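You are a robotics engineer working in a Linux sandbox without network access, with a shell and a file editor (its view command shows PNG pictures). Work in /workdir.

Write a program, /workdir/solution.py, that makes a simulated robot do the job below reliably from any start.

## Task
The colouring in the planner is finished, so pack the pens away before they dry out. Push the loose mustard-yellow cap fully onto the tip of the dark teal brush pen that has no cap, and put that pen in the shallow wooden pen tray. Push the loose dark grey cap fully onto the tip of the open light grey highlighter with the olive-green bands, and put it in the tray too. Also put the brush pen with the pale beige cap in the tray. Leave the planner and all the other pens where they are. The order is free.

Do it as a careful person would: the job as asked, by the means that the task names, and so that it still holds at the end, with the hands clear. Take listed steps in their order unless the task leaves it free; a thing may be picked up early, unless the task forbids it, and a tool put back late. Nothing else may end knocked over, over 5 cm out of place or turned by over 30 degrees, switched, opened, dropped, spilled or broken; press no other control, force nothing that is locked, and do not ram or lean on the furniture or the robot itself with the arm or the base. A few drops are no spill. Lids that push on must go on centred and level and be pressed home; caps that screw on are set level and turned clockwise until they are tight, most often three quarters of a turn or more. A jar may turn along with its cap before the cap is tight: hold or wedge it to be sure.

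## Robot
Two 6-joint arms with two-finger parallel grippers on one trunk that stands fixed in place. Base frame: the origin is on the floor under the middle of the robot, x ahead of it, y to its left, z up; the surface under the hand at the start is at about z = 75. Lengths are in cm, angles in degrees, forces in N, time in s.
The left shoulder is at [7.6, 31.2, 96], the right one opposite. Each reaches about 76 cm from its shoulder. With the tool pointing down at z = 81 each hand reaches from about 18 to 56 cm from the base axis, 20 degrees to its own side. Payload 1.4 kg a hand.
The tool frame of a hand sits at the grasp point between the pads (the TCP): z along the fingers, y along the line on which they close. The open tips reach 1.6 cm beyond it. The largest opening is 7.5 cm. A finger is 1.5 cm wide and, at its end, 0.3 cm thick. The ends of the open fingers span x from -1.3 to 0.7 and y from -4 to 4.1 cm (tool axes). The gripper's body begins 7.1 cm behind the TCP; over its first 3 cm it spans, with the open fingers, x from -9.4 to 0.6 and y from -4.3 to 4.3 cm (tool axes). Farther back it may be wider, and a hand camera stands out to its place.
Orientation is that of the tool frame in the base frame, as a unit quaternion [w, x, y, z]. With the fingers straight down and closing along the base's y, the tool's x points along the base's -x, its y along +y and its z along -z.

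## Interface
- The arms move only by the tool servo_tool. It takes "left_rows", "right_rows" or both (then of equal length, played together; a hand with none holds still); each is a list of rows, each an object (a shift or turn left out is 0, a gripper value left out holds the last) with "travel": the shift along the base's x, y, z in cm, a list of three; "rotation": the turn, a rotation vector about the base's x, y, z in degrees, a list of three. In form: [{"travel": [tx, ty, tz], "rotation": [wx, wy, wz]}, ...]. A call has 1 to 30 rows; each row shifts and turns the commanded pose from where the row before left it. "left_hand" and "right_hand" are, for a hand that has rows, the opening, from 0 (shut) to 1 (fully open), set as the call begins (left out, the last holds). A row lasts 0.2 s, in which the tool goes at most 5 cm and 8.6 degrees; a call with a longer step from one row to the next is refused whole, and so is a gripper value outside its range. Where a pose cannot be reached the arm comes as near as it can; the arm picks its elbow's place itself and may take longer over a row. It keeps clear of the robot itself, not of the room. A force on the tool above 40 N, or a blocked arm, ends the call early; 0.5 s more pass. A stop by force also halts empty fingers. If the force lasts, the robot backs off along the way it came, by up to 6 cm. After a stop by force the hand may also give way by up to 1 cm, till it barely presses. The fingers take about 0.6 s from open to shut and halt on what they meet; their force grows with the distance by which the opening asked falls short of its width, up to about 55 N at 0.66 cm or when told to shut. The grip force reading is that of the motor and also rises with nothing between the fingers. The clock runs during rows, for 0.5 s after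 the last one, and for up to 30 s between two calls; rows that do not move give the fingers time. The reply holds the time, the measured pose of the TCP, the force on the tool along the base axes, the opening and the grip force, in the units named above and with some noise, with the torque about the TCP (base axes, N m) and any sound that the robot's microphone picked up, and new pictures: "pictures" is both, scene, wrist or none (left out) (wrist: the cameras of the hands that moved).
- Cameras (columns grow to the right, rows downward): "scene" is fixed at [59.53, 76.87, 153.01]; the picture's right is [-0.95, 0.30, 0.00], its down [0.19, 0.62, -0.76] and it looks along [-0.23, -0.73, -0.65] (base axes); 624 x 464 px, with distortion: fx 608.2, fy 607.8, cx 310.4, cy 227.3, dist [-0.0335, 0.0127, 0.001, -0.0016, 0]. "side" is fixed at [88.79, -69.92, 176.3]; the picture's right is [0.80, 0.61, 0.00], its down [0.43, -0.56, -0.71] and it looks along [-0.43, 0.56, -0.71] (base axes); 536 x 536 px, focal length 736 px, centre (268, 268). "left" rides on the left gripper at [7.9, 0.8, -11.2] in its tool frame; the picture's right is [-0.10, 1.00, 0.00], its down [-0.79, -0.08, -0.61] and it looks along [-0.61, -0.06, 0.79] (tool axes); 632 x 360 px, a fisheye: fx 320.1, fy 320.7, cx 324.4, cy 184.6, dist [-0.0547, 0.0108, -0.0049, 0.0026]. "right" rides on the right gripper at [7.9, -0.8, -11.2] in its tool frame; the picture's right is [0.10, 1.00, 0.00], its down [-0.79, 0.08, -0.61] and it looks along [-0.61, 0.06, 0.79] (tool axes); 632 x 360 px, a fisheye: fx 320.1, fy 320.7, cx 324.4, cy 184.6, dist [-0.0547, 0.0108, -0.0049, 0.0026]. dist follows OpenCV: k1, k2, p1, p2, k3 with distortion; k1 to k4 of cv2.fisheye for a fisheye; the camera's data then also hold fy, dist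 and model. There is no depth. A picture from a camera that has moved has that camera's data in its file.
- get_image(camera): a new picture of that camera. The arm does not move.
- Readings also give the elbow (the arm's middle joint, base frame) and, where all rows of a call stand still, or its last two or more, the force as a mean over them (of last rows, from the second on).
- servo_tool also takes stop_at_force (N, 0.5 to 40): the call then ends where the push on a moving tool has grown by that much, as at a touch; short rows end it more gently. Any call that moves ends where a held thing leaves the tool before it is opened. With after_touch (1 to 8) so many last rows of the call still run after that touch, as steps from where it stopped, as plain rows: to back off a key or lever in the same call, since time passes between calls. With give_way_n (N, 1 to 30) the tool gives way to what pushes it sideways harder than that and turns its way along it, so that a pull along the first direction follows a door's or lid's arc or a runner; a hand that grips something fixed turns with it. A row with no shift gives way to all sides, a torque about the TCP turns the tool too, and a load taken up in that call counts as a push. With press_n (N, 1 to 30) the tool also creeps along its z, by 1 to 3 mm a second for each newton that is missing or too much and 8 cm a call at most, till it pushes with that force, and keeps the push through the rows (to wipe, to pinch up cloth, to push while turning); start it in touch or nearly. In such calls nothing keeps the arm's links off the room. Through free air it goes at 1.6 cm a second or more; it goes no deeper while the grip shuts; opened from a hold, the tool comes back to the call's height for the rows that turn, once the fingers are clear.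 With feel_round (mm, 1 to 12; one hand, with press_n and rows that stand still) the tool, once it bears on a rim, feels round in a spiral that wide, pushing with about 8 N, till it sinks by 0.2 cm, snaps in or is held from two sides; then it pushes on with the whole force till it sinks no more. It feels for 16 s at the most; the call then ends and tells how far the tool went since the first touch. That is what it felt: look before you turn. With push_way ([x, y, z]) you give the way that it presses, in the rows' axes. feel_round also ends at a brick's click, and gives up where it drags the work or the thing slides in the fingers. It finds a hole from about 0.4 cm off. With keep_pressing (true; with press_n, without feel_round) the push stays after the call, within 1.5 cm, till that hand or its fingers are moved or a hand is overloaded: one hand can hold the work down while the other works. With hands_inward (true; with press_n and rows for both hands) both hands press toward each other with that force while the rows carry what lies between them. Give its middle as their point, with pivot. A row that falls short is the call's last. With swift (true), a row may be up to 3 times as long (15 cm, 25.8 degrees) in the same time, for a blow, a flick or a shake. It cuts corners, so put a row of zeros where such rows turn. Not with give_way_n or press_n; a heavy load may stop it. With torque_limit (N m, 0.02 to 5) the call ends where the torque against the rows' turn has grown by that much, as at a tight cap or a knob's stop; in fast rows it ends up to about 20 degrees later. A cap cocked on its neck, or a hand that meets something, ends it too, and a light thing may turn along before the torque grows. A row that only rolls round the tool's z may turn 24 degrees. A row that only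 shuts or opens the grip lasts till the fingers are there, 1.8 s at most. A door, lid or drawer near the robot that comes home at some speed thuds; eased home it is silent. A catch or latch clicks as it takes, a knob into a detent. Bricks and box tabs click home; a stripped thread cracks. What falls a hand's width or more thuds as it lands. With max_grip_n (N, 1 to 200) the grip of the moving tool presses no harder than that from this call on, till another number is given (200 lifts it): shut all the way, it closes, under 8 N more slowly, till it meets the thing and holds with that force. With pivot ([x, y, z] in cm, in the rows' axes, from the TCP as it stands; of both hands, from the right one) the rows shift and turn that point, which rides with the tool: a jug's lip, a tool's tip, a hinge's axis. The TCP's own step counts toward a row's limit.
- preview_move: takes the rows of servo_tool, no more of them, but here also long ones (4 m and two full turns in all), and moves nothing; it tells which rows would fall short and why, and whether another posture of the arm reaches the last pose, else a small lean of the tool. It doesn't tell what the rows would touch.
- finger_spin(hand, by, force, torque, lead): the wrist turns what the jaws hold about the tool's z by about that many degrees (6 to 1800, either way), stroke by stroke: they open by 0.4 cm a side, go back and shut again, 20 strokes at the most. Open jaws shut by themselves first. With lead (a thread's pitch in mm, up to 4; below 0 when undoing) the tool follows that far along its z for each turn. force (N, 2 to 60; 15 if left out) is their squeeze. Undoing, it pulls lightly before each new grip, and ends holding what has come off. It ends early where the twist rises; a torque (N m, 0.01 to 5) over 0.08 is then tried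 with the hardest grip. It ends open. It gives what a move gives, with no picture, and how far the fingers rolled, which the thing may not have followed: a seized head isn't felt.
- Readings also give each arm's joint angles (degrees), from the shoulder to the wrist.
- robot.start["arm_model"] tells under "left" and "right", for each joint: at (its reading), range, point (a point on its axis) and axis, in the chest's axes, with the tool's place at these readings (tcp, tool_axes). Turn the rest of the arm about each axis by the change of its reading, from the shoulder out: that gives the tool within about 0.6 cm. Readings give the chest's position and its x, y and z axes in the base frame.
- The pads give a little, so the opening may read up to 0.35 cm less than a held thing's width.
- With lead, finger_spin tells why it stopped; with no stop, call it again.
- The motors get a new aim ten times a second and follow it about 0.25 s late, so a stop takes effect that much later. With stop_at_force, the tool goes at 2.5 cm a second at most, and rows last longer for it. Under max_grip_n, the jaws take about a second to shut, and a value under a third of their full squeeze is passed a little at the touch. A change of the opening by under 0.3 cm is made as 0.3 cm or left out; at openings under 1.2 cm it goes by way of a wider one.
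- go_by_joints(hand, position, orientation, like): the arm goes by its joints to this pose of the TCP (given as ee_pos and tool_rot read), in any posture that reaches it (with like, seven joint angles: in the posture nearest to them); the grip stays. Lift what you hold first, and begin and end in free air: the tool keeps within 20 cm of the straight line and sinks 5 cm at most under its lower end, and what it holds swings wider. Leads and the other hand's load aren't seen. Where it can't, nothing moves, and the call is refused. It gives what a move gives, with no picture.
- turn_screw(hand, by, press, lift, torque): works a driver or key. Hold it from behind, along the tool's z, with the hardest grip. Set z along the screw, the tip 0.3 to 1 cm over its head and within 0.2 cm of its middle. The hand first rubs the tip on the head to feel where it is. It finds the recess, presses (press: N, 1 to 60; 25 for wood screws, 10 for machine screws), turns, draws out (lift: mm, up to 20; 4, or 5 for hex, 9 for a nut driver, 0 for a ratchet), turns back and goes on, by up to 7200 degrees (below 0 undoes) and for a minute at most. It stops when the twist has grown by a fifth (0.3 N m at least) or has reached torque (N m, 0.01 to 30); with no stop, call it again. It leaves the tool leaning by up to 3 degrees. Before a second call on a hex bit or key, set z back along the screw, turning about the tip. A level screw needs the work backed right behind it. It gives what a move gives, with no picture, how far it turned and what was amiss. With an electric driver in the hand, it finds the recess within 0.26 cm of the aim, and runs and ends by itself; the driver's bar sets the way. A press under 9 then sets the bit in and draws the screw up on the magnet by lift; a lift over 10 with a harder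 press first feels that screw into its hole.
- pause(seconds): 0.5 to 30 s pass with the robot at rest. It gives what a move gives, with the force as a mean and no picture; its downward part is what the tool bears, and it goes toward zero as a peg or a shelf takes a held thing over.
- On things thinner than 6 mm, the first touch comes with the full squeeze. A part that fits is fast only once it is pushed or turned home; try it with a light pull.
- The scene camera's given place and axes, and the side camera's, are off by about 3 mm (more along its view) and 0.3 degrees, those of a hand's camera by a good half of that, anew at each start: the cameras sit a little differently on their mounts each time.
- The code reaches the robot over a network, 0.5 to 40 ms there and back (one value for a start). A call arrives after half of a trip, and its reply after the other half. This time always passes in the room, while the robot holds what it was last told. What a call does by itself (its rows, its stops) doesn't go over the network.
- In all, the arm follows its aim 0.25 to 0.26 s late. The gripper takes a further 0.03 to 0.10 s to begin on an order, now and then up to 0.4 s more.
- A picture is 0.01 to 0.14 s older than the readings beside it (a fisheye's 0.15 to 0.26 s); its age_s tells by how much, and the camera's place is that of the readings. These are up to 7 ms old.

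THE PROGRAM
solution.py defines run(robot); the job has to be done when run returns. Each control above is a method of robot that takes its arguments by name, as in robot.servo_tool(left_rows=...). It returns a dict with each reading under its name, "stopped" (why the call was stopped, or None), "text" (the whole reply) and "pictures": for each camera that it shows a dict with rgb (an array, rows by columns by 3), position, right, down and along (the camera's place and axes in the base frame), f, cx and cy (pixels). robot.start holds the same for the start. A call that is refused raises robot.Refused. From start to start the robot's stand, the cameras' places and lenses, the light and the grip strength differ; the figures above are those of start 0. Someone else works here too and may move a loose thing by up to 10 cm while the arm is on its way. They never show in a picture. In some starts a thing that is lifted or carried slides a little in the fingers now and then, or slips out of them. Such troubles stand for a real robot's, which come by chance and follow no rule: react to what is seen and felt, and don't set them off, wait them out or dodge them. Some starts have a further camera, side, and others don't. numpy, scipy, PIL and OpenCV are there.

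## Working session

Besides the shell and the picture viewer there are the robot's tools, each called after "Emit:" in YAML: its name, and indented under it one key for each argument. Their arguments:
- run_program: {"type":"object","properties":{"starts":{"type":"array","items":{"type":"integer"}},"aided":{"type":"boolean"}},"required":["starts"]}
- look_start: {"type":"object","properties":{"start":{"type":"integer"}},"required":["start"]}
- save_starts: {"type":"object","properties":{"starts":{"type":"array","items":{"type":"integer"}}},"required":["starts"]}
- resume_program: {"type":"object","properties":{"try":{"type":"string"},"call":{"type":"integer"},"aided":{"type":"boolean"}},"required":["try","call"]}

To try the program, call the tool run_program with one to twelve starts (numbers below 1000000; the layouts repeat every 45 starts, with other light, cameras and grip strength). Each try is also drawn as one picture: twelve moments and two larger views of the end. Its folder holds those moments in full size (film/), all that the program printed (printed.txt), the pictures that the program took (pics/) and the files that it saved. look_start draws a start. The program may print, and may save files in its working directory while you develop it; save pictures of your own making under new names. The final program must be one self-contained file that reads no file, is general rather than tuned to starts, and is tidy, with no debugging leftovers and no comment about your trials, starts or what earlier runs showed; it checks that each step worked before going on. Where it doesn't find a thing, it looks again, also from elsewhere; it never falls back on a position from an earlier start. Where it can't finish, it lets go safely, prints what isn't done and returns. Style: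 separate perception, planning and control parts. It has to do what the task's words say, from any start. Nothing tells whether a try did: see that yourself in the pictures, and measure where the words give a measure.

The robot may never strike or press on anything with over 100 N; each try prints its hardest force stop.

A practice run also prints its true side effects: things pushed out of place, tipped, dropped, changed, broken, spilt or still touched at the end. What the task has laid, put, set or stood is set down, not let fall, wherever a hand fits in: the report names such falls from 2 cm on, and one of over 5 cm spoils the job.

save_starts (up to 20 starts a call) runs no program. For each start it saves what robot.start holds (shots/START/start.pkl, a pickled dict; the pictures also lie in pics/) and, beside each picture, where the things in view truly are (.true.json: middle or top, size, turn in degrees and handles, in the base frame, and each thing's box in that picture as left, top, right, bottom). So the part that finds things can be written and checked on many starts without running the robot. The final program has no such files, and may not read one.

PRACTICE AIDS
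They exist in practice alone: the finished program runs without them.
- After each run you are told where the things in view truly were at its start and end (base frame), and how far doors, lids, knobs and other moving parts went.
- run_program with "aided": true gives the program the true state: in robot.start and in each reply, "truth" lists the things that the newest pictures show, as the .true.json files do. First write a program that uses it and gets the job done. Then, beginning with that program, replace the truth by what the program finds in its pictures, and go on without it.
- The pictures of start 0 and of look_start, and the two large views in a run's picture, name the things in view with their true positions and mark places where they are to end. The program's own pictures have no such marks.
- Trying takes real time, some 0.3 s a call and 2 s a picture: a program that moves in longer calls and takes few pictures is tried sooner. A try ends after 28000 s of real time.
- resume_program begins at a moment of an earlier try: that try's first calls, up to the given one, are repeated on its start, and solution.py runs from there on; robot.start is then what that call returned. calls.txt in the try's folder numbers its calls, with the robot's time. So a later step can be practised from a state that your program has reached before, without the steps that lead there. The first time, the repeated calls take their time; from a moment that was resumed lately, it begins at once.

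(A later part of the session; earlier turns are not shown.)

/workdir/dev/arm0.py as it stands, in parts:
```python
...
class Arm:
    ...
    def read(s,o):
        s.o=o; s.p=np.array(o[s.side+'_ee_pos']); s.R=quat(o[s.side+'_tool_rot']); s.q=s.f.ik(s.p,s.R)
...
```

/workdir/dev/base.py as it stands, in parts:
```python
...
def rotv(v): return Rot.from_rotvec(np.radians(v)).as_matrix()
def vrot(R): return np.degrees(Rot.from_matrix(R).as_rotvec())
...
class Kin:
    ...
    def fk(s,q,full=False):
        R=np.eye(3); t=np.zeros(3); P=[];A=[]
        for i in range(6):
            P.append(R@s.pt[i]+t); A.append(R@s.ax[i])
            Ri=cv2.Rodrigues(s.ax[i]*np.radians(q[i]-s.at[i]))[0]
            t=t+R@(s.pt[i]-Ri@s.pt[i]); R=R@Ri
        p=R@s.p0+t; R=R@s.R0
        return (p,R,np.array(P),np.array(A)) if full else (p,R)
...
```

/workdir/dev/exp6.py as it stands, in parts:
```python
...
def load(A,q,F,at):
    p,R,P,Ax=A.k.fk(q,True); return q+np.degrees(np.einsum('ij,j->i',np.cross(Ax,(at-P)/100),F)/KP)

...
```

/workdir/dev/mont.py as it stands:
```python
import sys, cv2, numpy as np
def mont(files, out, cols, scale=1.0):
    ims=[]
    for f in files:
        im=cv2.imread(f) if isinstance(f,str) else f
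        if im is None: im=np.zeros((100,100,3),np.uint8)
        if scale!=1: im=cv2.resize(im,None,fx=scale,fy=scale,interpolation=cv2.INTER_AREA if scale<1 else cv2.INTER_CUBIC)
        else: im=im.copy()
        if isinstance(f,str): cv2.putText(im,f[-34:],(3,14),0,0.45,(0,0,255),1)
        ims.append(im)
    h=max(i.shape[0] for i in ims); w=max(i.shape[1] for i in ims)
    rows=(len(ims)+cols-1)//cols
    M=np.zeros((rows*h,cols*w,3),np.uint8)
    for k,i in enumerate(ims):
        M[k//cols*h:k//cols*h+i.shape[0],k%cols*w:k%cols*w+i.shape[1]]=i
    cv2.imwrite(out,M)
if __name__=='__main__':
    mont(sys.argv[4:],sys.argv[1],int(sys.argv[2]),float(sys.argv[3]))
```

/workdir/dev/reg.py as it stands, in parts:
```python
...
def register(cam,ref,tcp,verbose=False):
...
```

View /workdir/out/a.png

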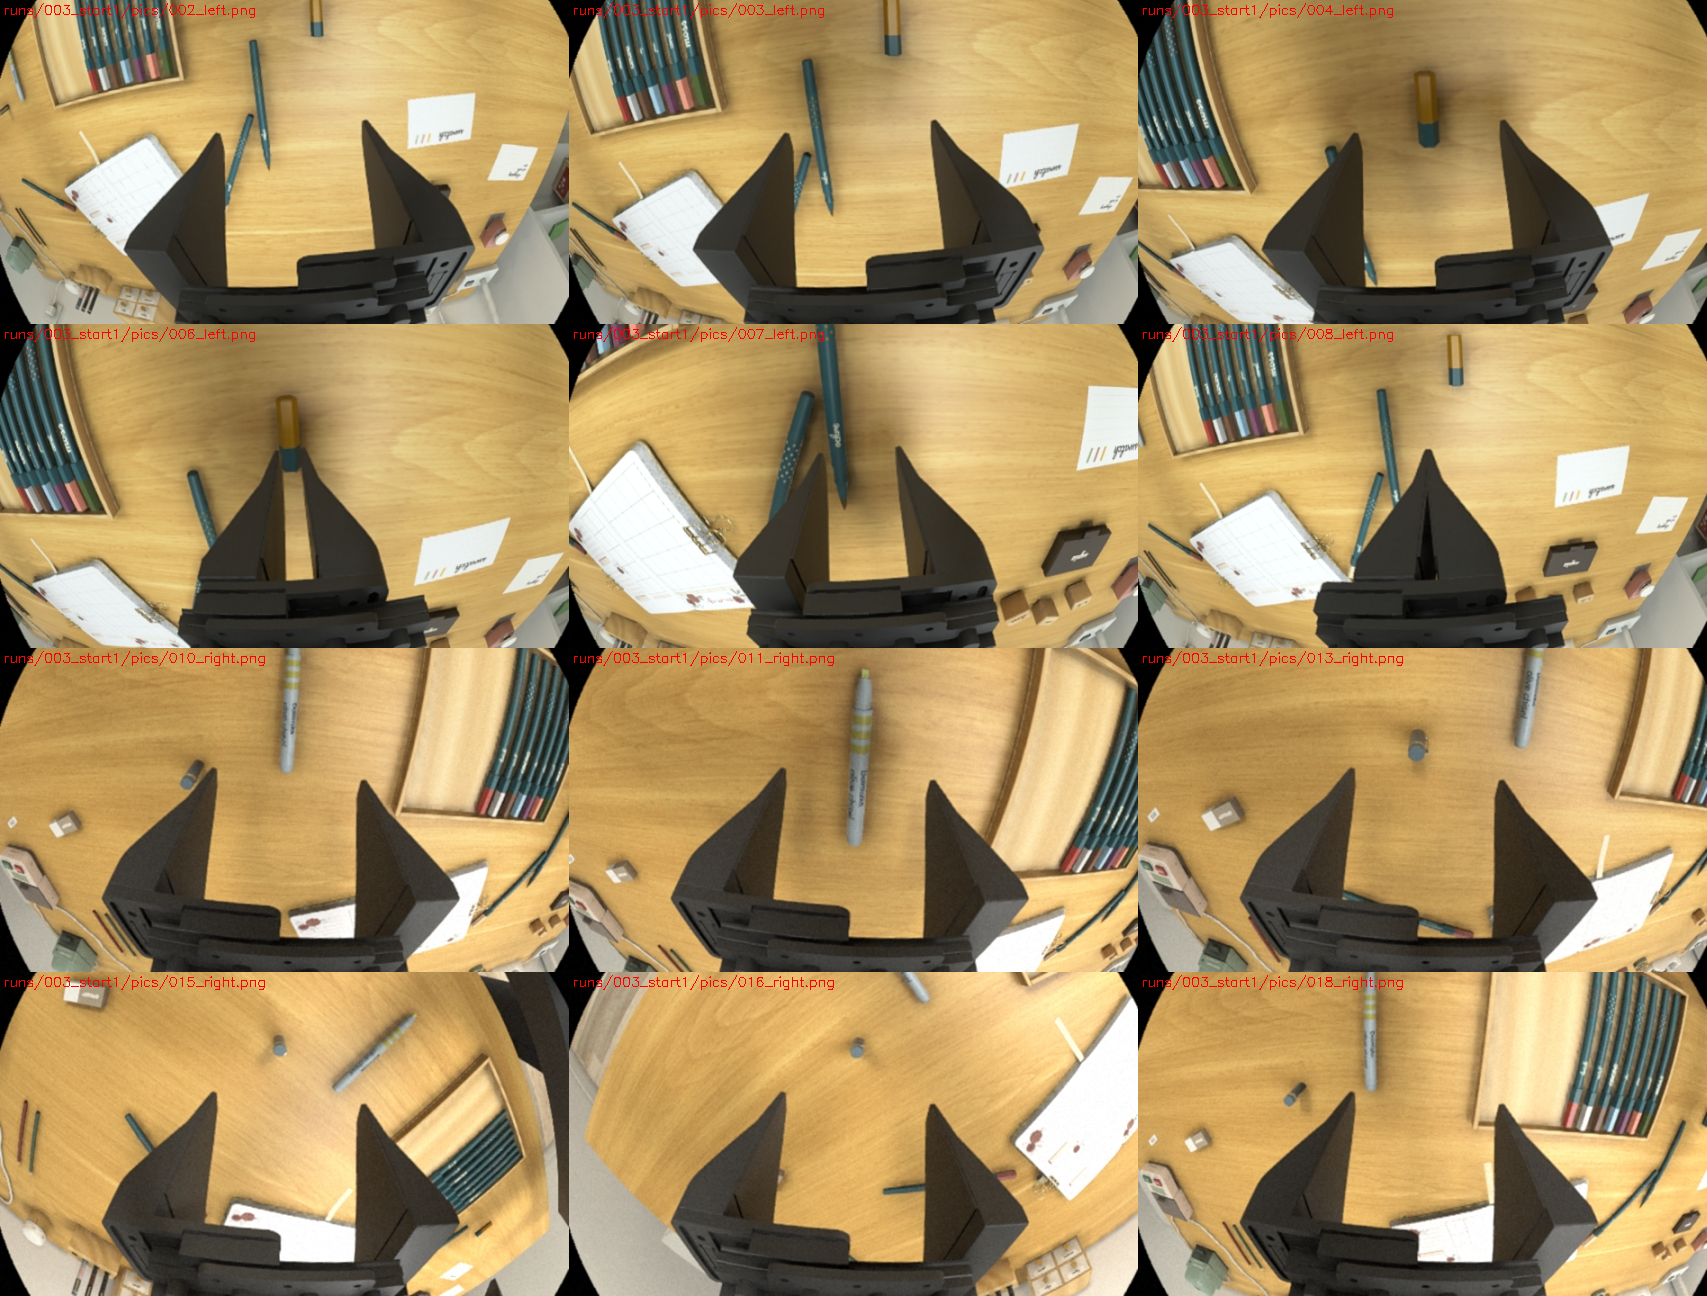

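View /workdir/out/b.png

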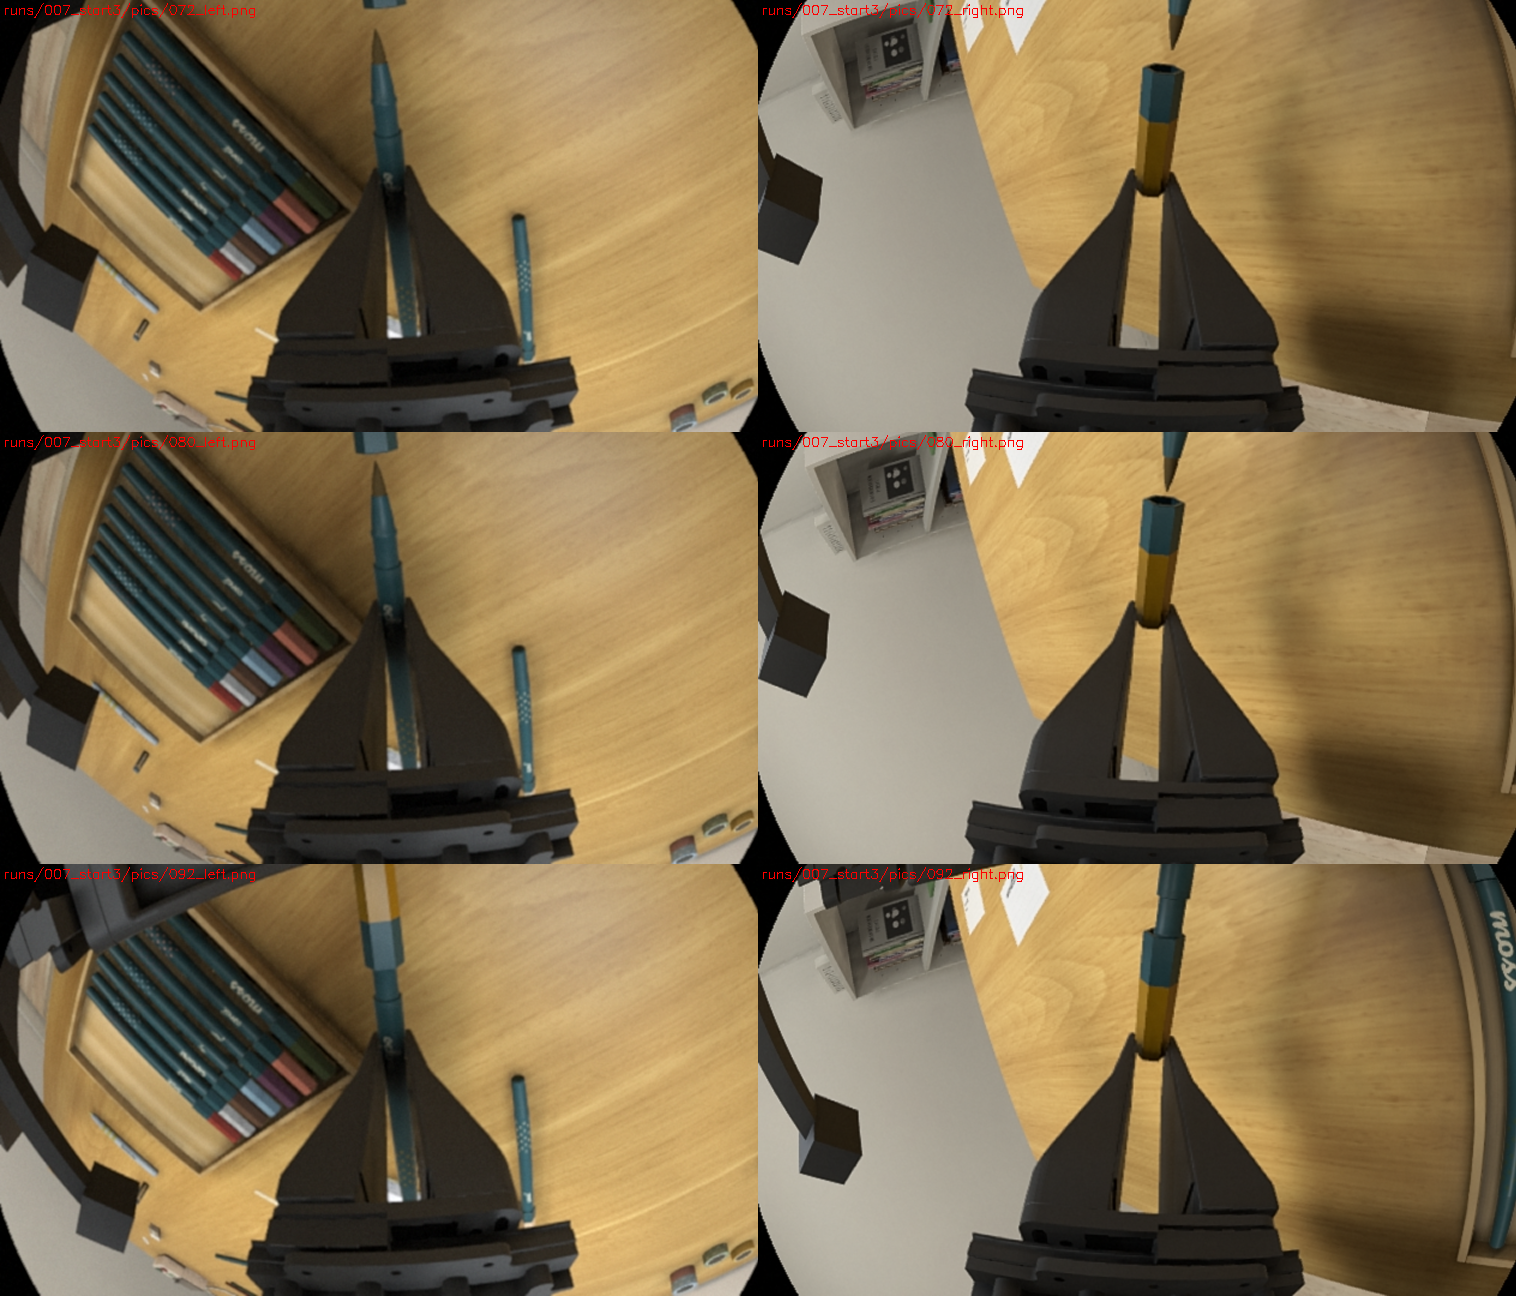

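```bash
cd /workdir; cat dev/t3.py dev/t4.py dev/exp2.py; python3 - <<'E'
import pickle,numpy as np,json,glob
st=pickle.load(open('shots/1/start.pkl','rb'))
print(st.keys()); print(st['arm_model']['left']['range']); print({k:v for k,v in st['pictures']['left'].items() if k!='rgb'})
from collections import defaultdict
D=defaultdict(set)
for f in glob.glob('shots/*/pics/*.true.json'):
    j=json.load(open(f)); j=j if isinstance(j,list) else j.get('things',j)
    for t in j:
        if 'size' in t: D[t['name']].add(tuple(t['size']))
for k,v in D.items(): print(k,v)
E
```

```text
for m in 'base cam reg'.split(): exec(open(f'dev/{m}.py').read())
np.set_printoptions(suppress=True,linewidth=200)
log=pickle.load(open('runs/003_start1/log.pkl','rb'))
sc=Cam(log[0][2]['pictures']['scene'])
for n,k,o in log:
    for c,p in o['pictures'].items():
        if c in('left','right'):
            x,N,r=register(Cam(p),sc,np.array(o[c+'_ee_pos']))
            print(c,o[c+'_ee_pos'],np.array(o[c+'_joint angles'])[J],None if x is None else x.round(2),N,round(r,2))
for s in range(0,24):
    d=pickle.load(open(f'shots/{s}/start.pkl','rb'))
    for c in('right',):
        print(s,c,end=' ')
        for ref in('scene','side'):
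            x,N,r=register(Cam(d['pictures'][c]),Cam(d['pictures'][ref]),np.array(d[c+'_ee_pos']))
            print(None if x is None else x.round(1),N,round(r,2),end=' | ')
        print()
for m in 'base cam reg'.split(): exec(open(f'dev/{m}.py').read())
np.set_printoptions(suppress=True,linewidth=200,precision=2)
log=pickle.load(open('runs/003_start1/log.pkl','rb'))
st=log[0][2]; K=Kin(st,'right')
p=np.array(st['right_ee_pos']); R=quat(st['right_tool_rot'])
DQ=[];TQ=[];E=[]
for n,k,o in log[1:]:
    for r in k.get('right_rows',[]):
        p=p+r.get('travel',0); R=rotv(r.get('rotation',[0,0,0]))@R
    qm=np.array(o['right_joint angles'])[J]
    pf,Rf=K.fk(qm); E.append(np.r_[pf-o['right_ee_pos'],vrot(Rf@quat(o['right_tool_rot']).T)])
    qc,_=K.ik(p,R,qm); qm,_=K.ik(np.array(o['right_ee_pos']),quat(o['right_tool_rot']),qm)
    Jm=K.jac(qm); Jm[:3]*=180/np.pi/100
    TQ.append(Jm.T@np.r_[o['right_contact_force'],o['right_wrist_torque']]); DQ.append(np.radians(qm-qc))
DQ=np.array(DQ);TQ=np.array(TQ); print('fk err',np.abs(E).max(0))
for j in range(6):
    a=np.polyfit(DQ[:,j],TQ[:,j],1); print(j,a,np.corrcoef(DQ[:,j],TQ[:,j])[0,1], np.degrees(np.percentile(DQ[:,j],[2,98])))
print(K.fk(K.at,True)[2], K.p0)
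sc=Cam(log[0][2]['pictures']['scene'])
for side in('right','left'):
  D=[];K=Kin(st,side)
  for n,k,o in log:
    if side in o['pictures']:
        x,N,r=register(Cam(o['pictures'][side]),sc,np.array(o[side+'_ee_pos']))
        if r<0.5: D.append((np.array(o[side+'_joint angles'])[J],x))
  def f(z):
    r=[]
    for q,x in D:
        p0,R0=K.fk(q); p1,R1=K.fk(q+z[:6]); p1=p1+R1@z[6:9]+z[9:12]
        r+=list((vrot(R1@R0.T)-x[:3])/.15)+list((p1-p0-x[3:])/.07)
    return np.r_[r,z[:6]/3,z[6:]/.3]
  o=least_squares(f,np.zeros(12),loss='soft_l1'); print(side,o.x); print(o.fun[:-12].reshape(-1,6)*[.15,.15,.15,.07,.07,.07])
def run(robot):
    robot=Rec(robot)
    try:
        L=Arm(robot,'left'); R=Arm(robot,'right')
        for A,g in((L,1),(R,-1)):
            A.go([22,50*g,98],frame(180+40*g))
        robot.get_image(camera='scene')
        if 'side' in robot.start['pictures']: robot.get_image(camera='side')
        for A,g in((L,1),(R,-1)):
            for p,hd,ro,ph in[([38,24,90],180,0,0),([44,20,86],180,0,-25),([34,24,84],100,0,0),([34,26,84],260,0,0),([32,22,82],145,10,0),([36,4,90],160,0,0),([34,-6,84],180,15,0),([32,-20,86],30,-60,0)]:
                A.go([p[0],p[1]*g,p[2]],frame(hd*g,ro*g,ph),pictures='wrist')
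            A.go([32,10*g,92],frame(160*g))
            if g==1:
              for hd,ro,ph in[(180,0,0),(180,0,-30),(180,35,0)]:
                A.go([32,36*g,84],frame(hd,ro,ph),hand=0,hold=4)
                for z in(78,77,76.5,76,75.5,75,74.5,74,73.5):
                    o=A.go([32,36*g,z],frame(hd,ro,ph),lin=True,hold=3,pictures='wrist' if z in(78,73.5) else 'none')
                A.go([32,36*g,84],frame(hd,ro,ph),lin=True)
            A.go([22,50*g,98],frame(180+40*g))
    finally: robot.save()
dict_keys(['stopped', 'text', 'time', 'left_ee_pos', 'left_tool_rot', 'left_contact_force', 'left_wrist_torque', 'left_grip_width', 'left_grip_force', 'left_joint angles', 'left_elbow', 'right_ee_pos', 'right_tool_rot', 'right_contact_force', 'right_wrist_torque', 'right_grip_width', 'right_grip_force', 'right_joint angles', 'right_elbow', 'chest position', 'chest axes', 'pictures', 'arm_model'])
[[-148.0, 173.0], [-88.0, 118.0], [0.0, 0.0], [2.0, 175.0], [-88.0, 88.0], [2.0, 178.0], [-118.0, 118.0]]
{'position': array([ 19.44,  45.45, 107.04]), 'right': array([0.096 , 0.9954, 0.0058]), 'down': array([ 0.7947, -0.0801,  0.6017]), 'along': array([ 0.5993, -0.0532, -0.7987]), 'f': 320.1, 'cx': 324.4, 'cy': 184.6, 'fy': 320.7, 'dist': array([-0.0547,  0.0108, -0.0049,  0.0026]), 'model': 'fisheye', 'age_s': 0.195}
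ochre brush pen {(1.0, 1.0, 17.9)}
pen tray {(24.0, 19.8), (25.0, 20.8, 1.6)}
olive highlighter {(1.1, 1.1, 12.4)}
sand brush pen {(1.0, 1.0, 17.9)}
brick brush pen {(1.0, 1.0, 17.9)}
mist brush pen {(1.0, 1.0, 17.9)}
brick pen cap {(1.4, 1.2, 4.8)}
cocoa brush pen {(1.0, 1.0, 17.9)}
mist pen cap {(1.4, 1.2, 4.8)}
sky brush pen {(1.0, 1.0, 17.9)}
cocoa pen cap {(1.4, 1.2, 4.8)}
plum brush pen {(1.0, 1.0, 17.9)}
sky pen cap {(1.4, 1.2, 4.8)}
olive highlighter cap {(1.4, 1.1, 3.6)}
coral brush pen {(1.0, 1.0, 17.9)}
plum pen cap {(1.4, 1.2, 4.8)}
ochre pen cap {(1.4, 1.2, 4.8)}
moss brush pen {(1.0, 1.0, 17.9)}
moss pen cap {(1.4, 1.2, 4.8)}
coral pen cap {(1.4, 1.2, 4.8)}
```

```bash
cd /workdir; ls shots/*/pics/000_side.png | wc -l; python3 dev/mont.py out/a.png 4 0.75 $(ls shots/*/pics/000_side.png | head -8)
```

```text
40
```

View /workdir/out/a.png

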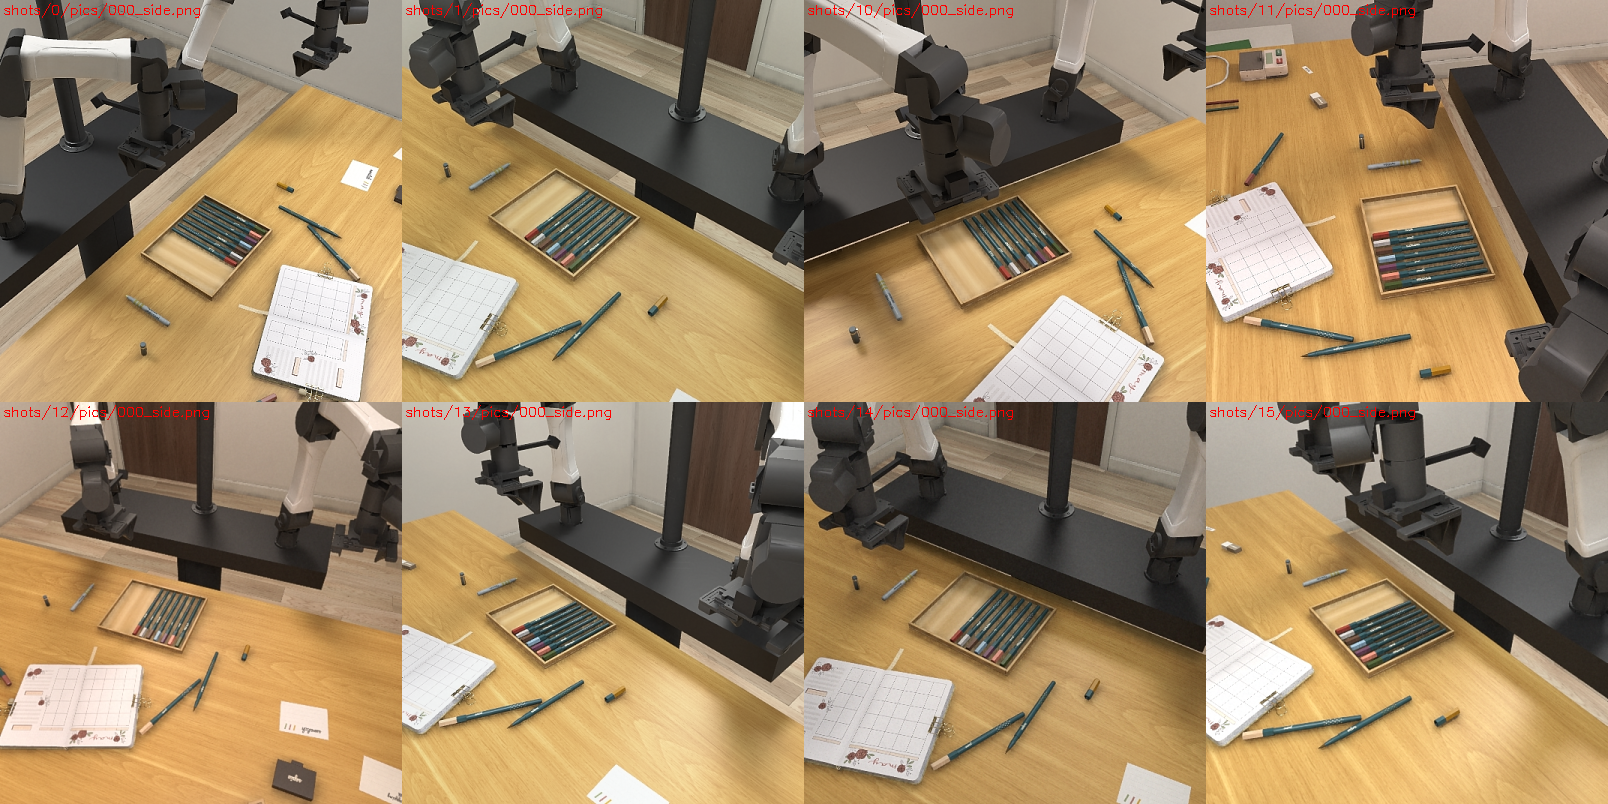

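```bash
cd /workdir; cat > dev/t6.py <<'E'
for m in 'base cam reg'.split(): exec(open(f'dev/{m}.py').read())
np.set_printoptions(suppress=True,linewidth=200,precision=2)
import sys
for run in sys.argv[1:]:
  log=pickle.load(open(f'runs/{run}/log.pkl','rb'))
  st=log[0][2]
  refs=[o['pictures']['scene'] for n,k,o in log if 'scene' in o['pictures']]
  sc=Cam(refs[1] if run[:3]=='004' else refs[0])
  for side in('left','right'):
    D=[];K=Kin(st,side)
    for n,k,o in log:
      if side in o['pictures']:
        x,N,r=register(Cam(o['pictures'][side]),sc,np.array(o[side+'_ee_pos']))
        if x is not None and r<0.5 and N>15: D.append((np.array(o[side+'_joint angles'])[J],x,N))
    if len(D)<4: continue
    def f(z):
      r=[]
      for q,x,N in D:
        p0,R0=K.fk(q); p1,R1=K.fk(q+z[:6]); p1=p1+R1@z[6:9]+z[9:12]
        r+=list((vrot(R1@R0.T)-x[:3])/.15)+list((p1-p0-x[3:])/.07)
      return np.r_[r,z[:6]/3,z[6:]/.3]
    o=least_squares(f,np.zeros(12),loss='soft_l1'); print(run,side,o.x)
    for (q,x,N),r in zip(D,o.fun[:-12].reshape(-1,6)*[.15,.15,.15,.07,.07,.07]): print(q.round(0),N,x,r)
E
python3 dev/t6.py 004_start0 004_start2 004_start3
```

```text
004_start0 left [ 0.35 -0.67  1.06 -2.6   1.24 -6.19 -0.23 -0.03 -0.3  -1.16 -0.27 -0.29]
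[-38.  24.  81.  75.  91. -37.] 158 [ 1.83 -0.96 -6.42 -0.48  0.64 -0.03] [ 0.55  0.17 -0.07  0.    0.01 -0.02]
[ 9. 23. 95. 62. 90.  9.] 197 [ 0.96 -2.69 -6.49 -0.38  0.18 -0.27] [ 0.    0.34 -0.03  0.08  0.02  0.08]
[ 16.  20. 110.  26.  96.  14.] 99 [ 3.4  -2.37 -5.33 -0.46  0.11  0.32] [-0.25 -0.06 -0.08 -0.06  0.   -0.02]
[ 20.  16. 119.  44.  90. -60.] 120 [ 0.76 -2.47 -6.35 -0.14 -0.48  0.04] [-0.19  0.03 -0.16  0.02  0.01 -0.05]
[ -1.  13. 124.  43.  90.  79.] 116 [ 1.32 -2.17 -6.66 -1.1   0.26 -0.1 ] [ 0.01  0.05  0.14  0.07 -0.03 -0.08]
[ 14.  22. 116.  44.  81. -20.] 49 [ 0.09 -3.58 -6.52 -0.11  0.1  -0.25] [ 0.09  0.3   0.01 -0.03 -0.08 -0.03]
[39. 39. 70. 70. 90. 18.] 273 [ 0.27 -2.8  -6.48 -0.28 -0.24 -0.38] [-0.55  0.22 -0.02  0.08 -0.05  0.26]
[44. 43. 78. 48. 80. 45.] 144 [ 0.37 -4.51 -5.84 -0.46  0.08 -0.56] [-0.86  0.44 -0.21  0.03 -0.25  0.45]
[ 69.  40. 111. -30.  98. -85.] 105 [ 2.42 -6.02 -2.56 -1.38 -0.39  0.53] [-1.54  0.04  0.22 -0.02  0.03  0.62]
[-11.  24. 124.  31.  90. -11.] 74 [ 1.62 -2.03 -6.48 -0.38  0.33 -0.03] [ 0.18  0.23 -0.01 -0.05  0.1  -0.05]
[-11.  28. 124.  28.  90. -11.] 55 [ 1.48 -2.22 -6.57 -0.36  0.27 -0.  ] [ 0.23  0.41  0.05 -0.07  0.16 -0.06]
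004_start2 left [-0.11 -0.33  0.89  2.04 -1.54  0.59  0.19  0.14 -0.75  1.28  0.57 -0.52]
[32. 17. 81. 82. 89. 31.] 261 [ 0.32  2.97  0.69 -0.25  0.93  0.32] [-0.26  0.06  0.04  0.16  0.03 -0.02]
[ 16.  20. 110.  26.  96.  14.] 76 [-0.81  3.3  -0.02 -0.57  0.85 -0.24] [-0.1  -0.4   0.09  0.02 -0.18 -0.06]
[ 20.  17. 119.  44.  90. -60.] 79 [-0.5   2.79  0.98 -0.09  0.89  0.07] [-0.07  0.17 -0.23  0.03 -0.04  0.03]
[ -1.  13. 124.  43.  90.  79.] 96 [-1.73  2.4   0.65 -0.17 -0.01  0.26] [ 0.18  0.18  0.1   0.01  0.02 -0.  ]
[ 14.  22. 117.  44.  81. -21.] 33 [-1.19  2.58  0.77 -0.01  0.89  0.36] [ 0.41  0.4   0.05 -0.12 -0.08  0.01]
[38. 39. 70. 71. 90. 18.] 219 [ 0.83  2.96  0.78 -0.11  1.15  0.23] [-0.41  0.04 -0.05  0.1   0.04  0.12]
[44. 43. 78. 48. 80. 45.] 140 [ 1.44  3.    0.42  0.01  1.61 -0.13] [-0.72  0.08 -0.   -0.03 -0.13  0.31]
[-11.  25. 123.  31.  90. -11.] 42 [-2.29  1.79  0.75 -0.1  -0.06  0.32] [ 0.27  0.46 -0.03 -0.09  0.08 -0.01]
[-11.  28. 124.  28.  90. -11.] 52 [-2.43  2.41  0.9  -0.11 -0.09  0.53] [ 0.41 -0.16 -0.17 -0.07  0.11 -0.19]
004_start3 left [ 0.87 -0.29  0.01 -1.94  2.82  0.44  0.04 -0.14 -0.53 -0.49 -0.21 -0.29]
[-36.   5.  99.  76.  91. -35.] 235 [ 2.99 -0.62 -0.34 -0.06  0.45  0.32] [ 0.59  0.41 -0.03 -0.03 -0.05  0.08]
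[ 9. 23. 95. 62. 90.  9.] 187 [ 2.37 -2.74 -0.31  0.25 -0.16  0.29] [ 0.02  0.08 -0.06  0.07 -0.06 -0.05]
[ 16.  20. 110.  26.  96.  14.] 119 [ 1.72 -2.84  0.72  0.06 -0.32  0.61] [-0.06 -0.02 -0.03  0.04 -0.1  -0.  ]
[ 20.  16. 120.  44.  90. -60.] 105 [ 1.93 -3.32 -0.09  0.29 -0.14  0.47] [-0.04  0.27 -0.3   0.02 -0.04  0.04]
[ -0.  13. 124.  44.  90.  79.] 126 [ 3.03 -2.42 -0.57  0.42  0.07  0.18] [-0.21  0.19  0.16  0.06  0.01 -0.02]
[ 14.  22. 116.  44.  81. -20.] 72 [ 2.76 -2.83 -0.02  0.4  -0.14  0.23] [-0.57  0.02 -0.51 -0.06  0.04 -0.05]
[39. 38. 71. 70. 90. 19.] 197 [ 1.29 -3.67 -0.21  0.08 -0.72  0.08] [-0.53  0.17 -0.14  0.07  0.01  0.17]
[ 69.  40. 111. -30.  98. -85.] 66 [-0.82 -2.15  1.6  -0.7  -0.02  0.14] [-0.96  0.37  0.19 -0.02  0.03  0.78]
[-11.  24. 124.  31.  90. -11.] 98 [ 2.94 -1.66 -0.43  0.34  0.07  0.37] [ 0.23 -0.02  0.08 -0.07  0.08 -0.07]
[-11.  28. 124.  28.  90. -11.] 78 [ 3.   -1.75 -0.45  0.34  0.05  0.43] [ 0.17  0.07  0.08 -0.05  0.1  -0.13]
```

```bash
cd /workdir; cat > dev/t6.py <<'E'
for m in 'base cam reg'.split(): exec(open(f'dev/{m}.py').read())
np.set_printoptions(suppress=True,linewidth=200,precision=2)
import sys,os
for run in sys.argv[1:]:
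  log=pickle.load(open(f'runs/{run}/log.pkl','rb'))
  st=log[0][2]
  print(set((tuple(np.ravel(o['chest position'])),tuple(np.ravel(o['chest axes']))) for n,k,o in log if 'chest position' in o).__len__(), st['chest axes'], log[-1][2].get('chest axes'))
  refs=[o['pictures']['scene'] for n,k,o in log if 'scene' in o['pictures']]
  sc=Cam(refs[1] if run[:3]=='004' else refs[0])
  for side in('left','right'):
    D=[];K=Kin(st,side); fn=f'out/reg_{run}_{side}.pkl'
    if os.path.exists(fn): D=pickle.load(open(fn,'rb'))
    else:
     for n,k,o in log:
      if side in o['pictures']:
        x,N,r=register(Cam(o['pictures'][side]),sc,np.array(o[side+'_ee_pos']))
        if x is not None and r<0.5 and N>15: D.append((np.array(o[side+'_joint angles'])[J],x,N))
     pickle.dump(D,open(fn,'wb'))
    if len(D)<4: continue
    b=K.pt[0]*[1,1,0]+[0,0,90]
    def f(z):
      r=[]
      for q,x,N in D:
        p0,R0=K.fk(q); p1,R1=K.fk(q+z[:6]); p1=p1+R1@z[6:9]+z[9:12]
        T=rotv([z[12],z[13],0]); p1=b+T@(p1-b); R1=T@R1
        r+=list((vrot(R1@R0.T)-x[:3])/.15)+list((p1-p0-x[3:])/.07)
      return np.r_[r,z[:6]/3,z[6:12]/.3,z[12:]/1]
    o=least_squares(f,np.zeros(14),loss='soft_l1'); print(run,side,o.x)
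    for (q,x,N),r in zip(D,o.fun[:-14].reshape(-1,6)*[.15,.15,.15,.07,.07,.07]): print(q.round(0),N,r)
E
python3 dev/t6.py 004_start0 004_start2 004_start3 003_start1
```

```text
8 [[1.0, -0.0002, 0.0], [0.0002, 1.0, 0.0], [0.0, 0.0, 1.0]] [[1.0, 0.0, 0.0], [0.0, 1.0, 0.0], [0.0, 0.0, 1.0]]
004_start0 left [ 0.39  0.38  1.03 -2.59  0.94 -6.08 -0.26  0.02 -0.14 -1.12 -0.24 -0.16  0.26 -1.19]
[-38.  24.  81.  75.  91. -37.] 158 [-0.04 -0.41 -0.02  0.03 -0.02 -0.05]
[ 9. 23. 95. 62. 90.  9.] 197 [0.14 0.24 0.02 0.05 0.   0.11]
[ 16.  20. 110.  26.  96.  14.] 99 [-0.   -0.16 -0.16 -0.02  0.03  0.02]
[ 20.  16. 119.  44.  90. -60.] 120 [ 0.14 -0.06 -0.11  0.01  0.02 -0.05]
[ -1.  13. 124.  43.  90.  79.] 116 [-0.03 -0.1   0.19 -0.   -0.03 -0.03]
[ 14.  22. 116.  44.  81. -20.] 49 [ 0.34  0.23  0.07 -0.05 -0.06 -0.03]
[39. 39. 70. 70. 90. 18.] 273 [ 0.14  0.07  0.02  0.03 -0.01  0.03]
[44. 43. 78. 48. 80. 45.] 144 [-0.07  0.27 -0.24  0.   -0.13  0.06]
[ 69.  40. 111. -30.  98. -85.] 105 [-0.4  -0.55 -0.08  0.01  0.01 -0.01]
[-11.  24. 124.  31.  90. -11.] 74 [-0.04 -0.01  0.04 -0.01  0.07  0.01]
[-11.  28. 124.  28.  90. -11.] 55 [ 0.    0.18  0.11 -0.03  0.13 -0.01]
7 [[1.0, -0.0002, 0.0], [0.0002, 1.0, 0.0], [0.0, 0.0, 1.0]] [[1.0, 0.0, 0.0], [0.0, 1.0, 0.0], [0.0, 0.0, 1.0]]
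004_start2 left [-0.25  0.37  0.76  2.35 -2.01  0.47  0.17  0.15 -0.62  1.34  0.57 -0.6   0.25 -1.05]
[32. 17. 81. 82. 89. 31.] 261 [ 0.04  0.    0.09 -0.   -0.03 -0.1 ]
[ 16.  20. 110.  26.  96.  14.] 76 [ 0.01 -0.49 -0.04  0.05 -0.13 -0.02]
[ 20.  17. 119.  44.  90. -60.] 79 [ 0.02  0.11 -0.19  0.01 -0.01  0.02]
[ -1.  13. 124.  43.  90.  79.] 96 [-0.06  0.01  0.13 -0.01  0.    0.07]
[ 14.  22. 117.  44.  81. -21.] 33 [ 0.41  0.3   0.12 -0.12 -0.07  0.02]
[38. 39. 70. 71. 90. 18.] 219 [ 0.02 -0.03  0.    0.04  0.1  -0.01]
[44. 43. 78. 48. 80. 45.] 140 [-0.19 -0.05 -0.02  0.   -0.    0.05]
[-11.  25. 123.  31.  90. -11.] 42 [-0.11  0.19 -0.01 -0.03  0.03  0.04]
[-11.  28. 124.  28.  90. -11.] 52 [ 0.03 -0.43 -0.15 -0.    0.07 -0.14]
8 [[1.0, -0.0002, 0.0], [0.0002, 1.0, 0.0], [0.0, 0.0, 1.0]] [[1.0, 0.0, 0.0], [0.0, 1.0, 0.0], [0.0, 0.0, 1.0]]
004_start3 left [ 0.99  0.66 -0.04 -1.82  2.59  0.67  0.02 -0.09 -0.4  -0.41 -0.15 -0.22  0.18 -1.07]
[-36.   5.  99.  76.  91. -35.] 235 [ 0.01  0.02  0.08  0.   -0.06  0.04]
[ 9. 23. 95. 62. 90.  9.] 187 [ 0.14  0.03  0.04  0.03 -0.09 -0.02]
[ 16.  20. 110.  26.  96.  14.] 119 [ 0.1  -0.07 -0.04  0.06 -0.1   0.02]
[ 20.  16. 120.  44.  90. -60.] 105 [ 0.26  0.22 -0.2   0.01 -0.02  0.04]
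[ -0.  13. 124.  44.  90.  79.] 126 [-0.26  0.12  0.27  0.01 -0.    0.02]
[ 14.  22. 116.  44.  81. -20.] 72 [-0.34  0.01 -0.4  -0.07  0.06 -0.05]
[39. 38. 71. 70. 90. 19.] 197 [ 0.1   0.02 -0.05 -0.01  0.04 -0.02]
[ 69.  40. 111. -30.  98. -85.] 66 [ 0.01 -0.09 -0.04 -0.02  0.03  0.22]
[-11.  24. 124.  31.  90. -11.] 98 [-0.01 -0.15  0.19 -0.01  0.04 -0.03]
[-11.  28. 124.  28.  90. -11.] 78 [-0.06 -0.07  0.18  0.    0.06 -0.09]
2 [[1.0, -0.0002, 0.0], [0.0002, 1.0, 0.0], [0.0, 0.0, 1.0]] [[1.0, 0.0, 0.0], [0.0, 1.0, 0.0], [0.0, 0.0, 1.0]]
003_start1 left [-1.65  3.27 -2.24  1.89 -1.2   0.49 -0.1  -0.03 -0.21  0.22 -0.06  0.22 -0.07 -1.12]
[-30.   6. 104.  71.  91. -29.] 281 [-0.05  0.06 -0.07 -0.63  0.64  0.31]
[14. 32. 69. 78. 90. 14.] 314 [ 0.1   0.18 -0.05 -0.08 -0.1  -0.01]
[14. 35. 85. 60. 90. 14.] 196 [ 0.03  0.1   0.01  0.01 -0.1  -0.08]
[ 11.  33. 105.  43.  90.  11.] 76 [-0.   -0.05  0.04  0.    0.03 -0.07]
[ 11.  33. 105.  43.  90.  11.] 145 [-0.   -0.04  0.09 -0.02  0.06 -0.09]
[14. 78. 17. 83. 90. 14.] 66 [-0.35 -1.53 -0.19  0.45 -0.09  0.67]
[14. 32. 82. 67. 90. 14.] 260 [-0.    0.1   0.17  0.07  0.03  0.02]
003_start1 right [ 0.21 -0.1   0.42  4.31  0.53  2.22 -0.11  0.19  0.34  2.65  0.1  -0.26  0.17 -0.48]
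[16. 13. 95. 72. 90. 16.] 300 [-0.03 -0.08  0.05 -0.03  0.03 -0.05]
[ 4. 15. 94. 71. 90.  4.] 237 [-0.08  0.06 -0.13  0.   -0.02 -0.03]
[  4.  21. 108.  51.  90.   4.] 133 [-0.03  0.04 -0.05  0.02  0.01 -0.04]
[  4.  22. 121.  36.  90.   4.] 81 [ 0.32  0.04  0.06 -0.05  0.12  0.09]
[-9. 31. 98. 51. 90. -9.] 86 [ 0.02 -0.05 -0.09  0.   -0.15 -0.08]
[ -5.  25.  90.  67.  90. -45.] 121 [-0.09 -0.17  0.24  0.04  0.    0.04]
[-13.  26.  87.  67.  90.  26.] 166 [ 0.02  0.21 -0.23  0.01 -0.04  0.09]
[ 13.  19. 102.  60.  90.  14.] 236 [ 0.03 -0.02  0.2  -0.02  0.02  0.02]
```

```bash
cd /workdir; cat > dev/t7.py <<'E'
import cv2,numpy as np
def grid(f,x0,x1,y0,y1,k=3,g=20,gam=0.5):
    im=cv2.imread(f)[y0:y1,x0:x1]; im=((im/255.)**gam*255).astype(np.uint8); im=cv2.resize(im,None,fx=k,fy=k,interpolation=cv2.INTER_CUBIC)
    for x in range(-(-x0//g)*g,x1,g):
        cv2.putText(im,str(x),(int((x-x0+.5)*k)-12,12),0,.4,(0,0,255))
        for y in range(-(-y0//g)*g,y1,g): cv2.circle(im,(int((x-x0+.5)*k),int((y-y0+.5)*k)),1,(0,0,255),-1)
    for y in range(-(-y0//g)*g,y1,g): cv2.putText(im,str(y),(0,int((y-y0+.5)*k)+4),0,.4,(0,0,255))
    return im
a=grid('runs/003_start1/pics/002_left.png',120,540,115,360); b=grid('runs/003_start1/pics/008_left.png',120,540,115,360)
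cv2.imwrite('out/a.png',np.vstack([a,b]))
E
python3 dev/t7.py; cat runs/003_start1/pics/002_left.json
```

```text
{"position": [33.9, 21.01, 106.37], "right": [0.103, 0.9947, -0.0043], "down": [0.7833, -0.0784, 0.6167], "along": [0.6131, -0.0669, -0.7872], "f": 320.1, "cx": 324.4, "cy": 184.6, "fy": 320.7, "dist": [-0.0547, 0.0108, -0.0049, 0.0026], "model": "fisheye", "age_s": 0.181}
```

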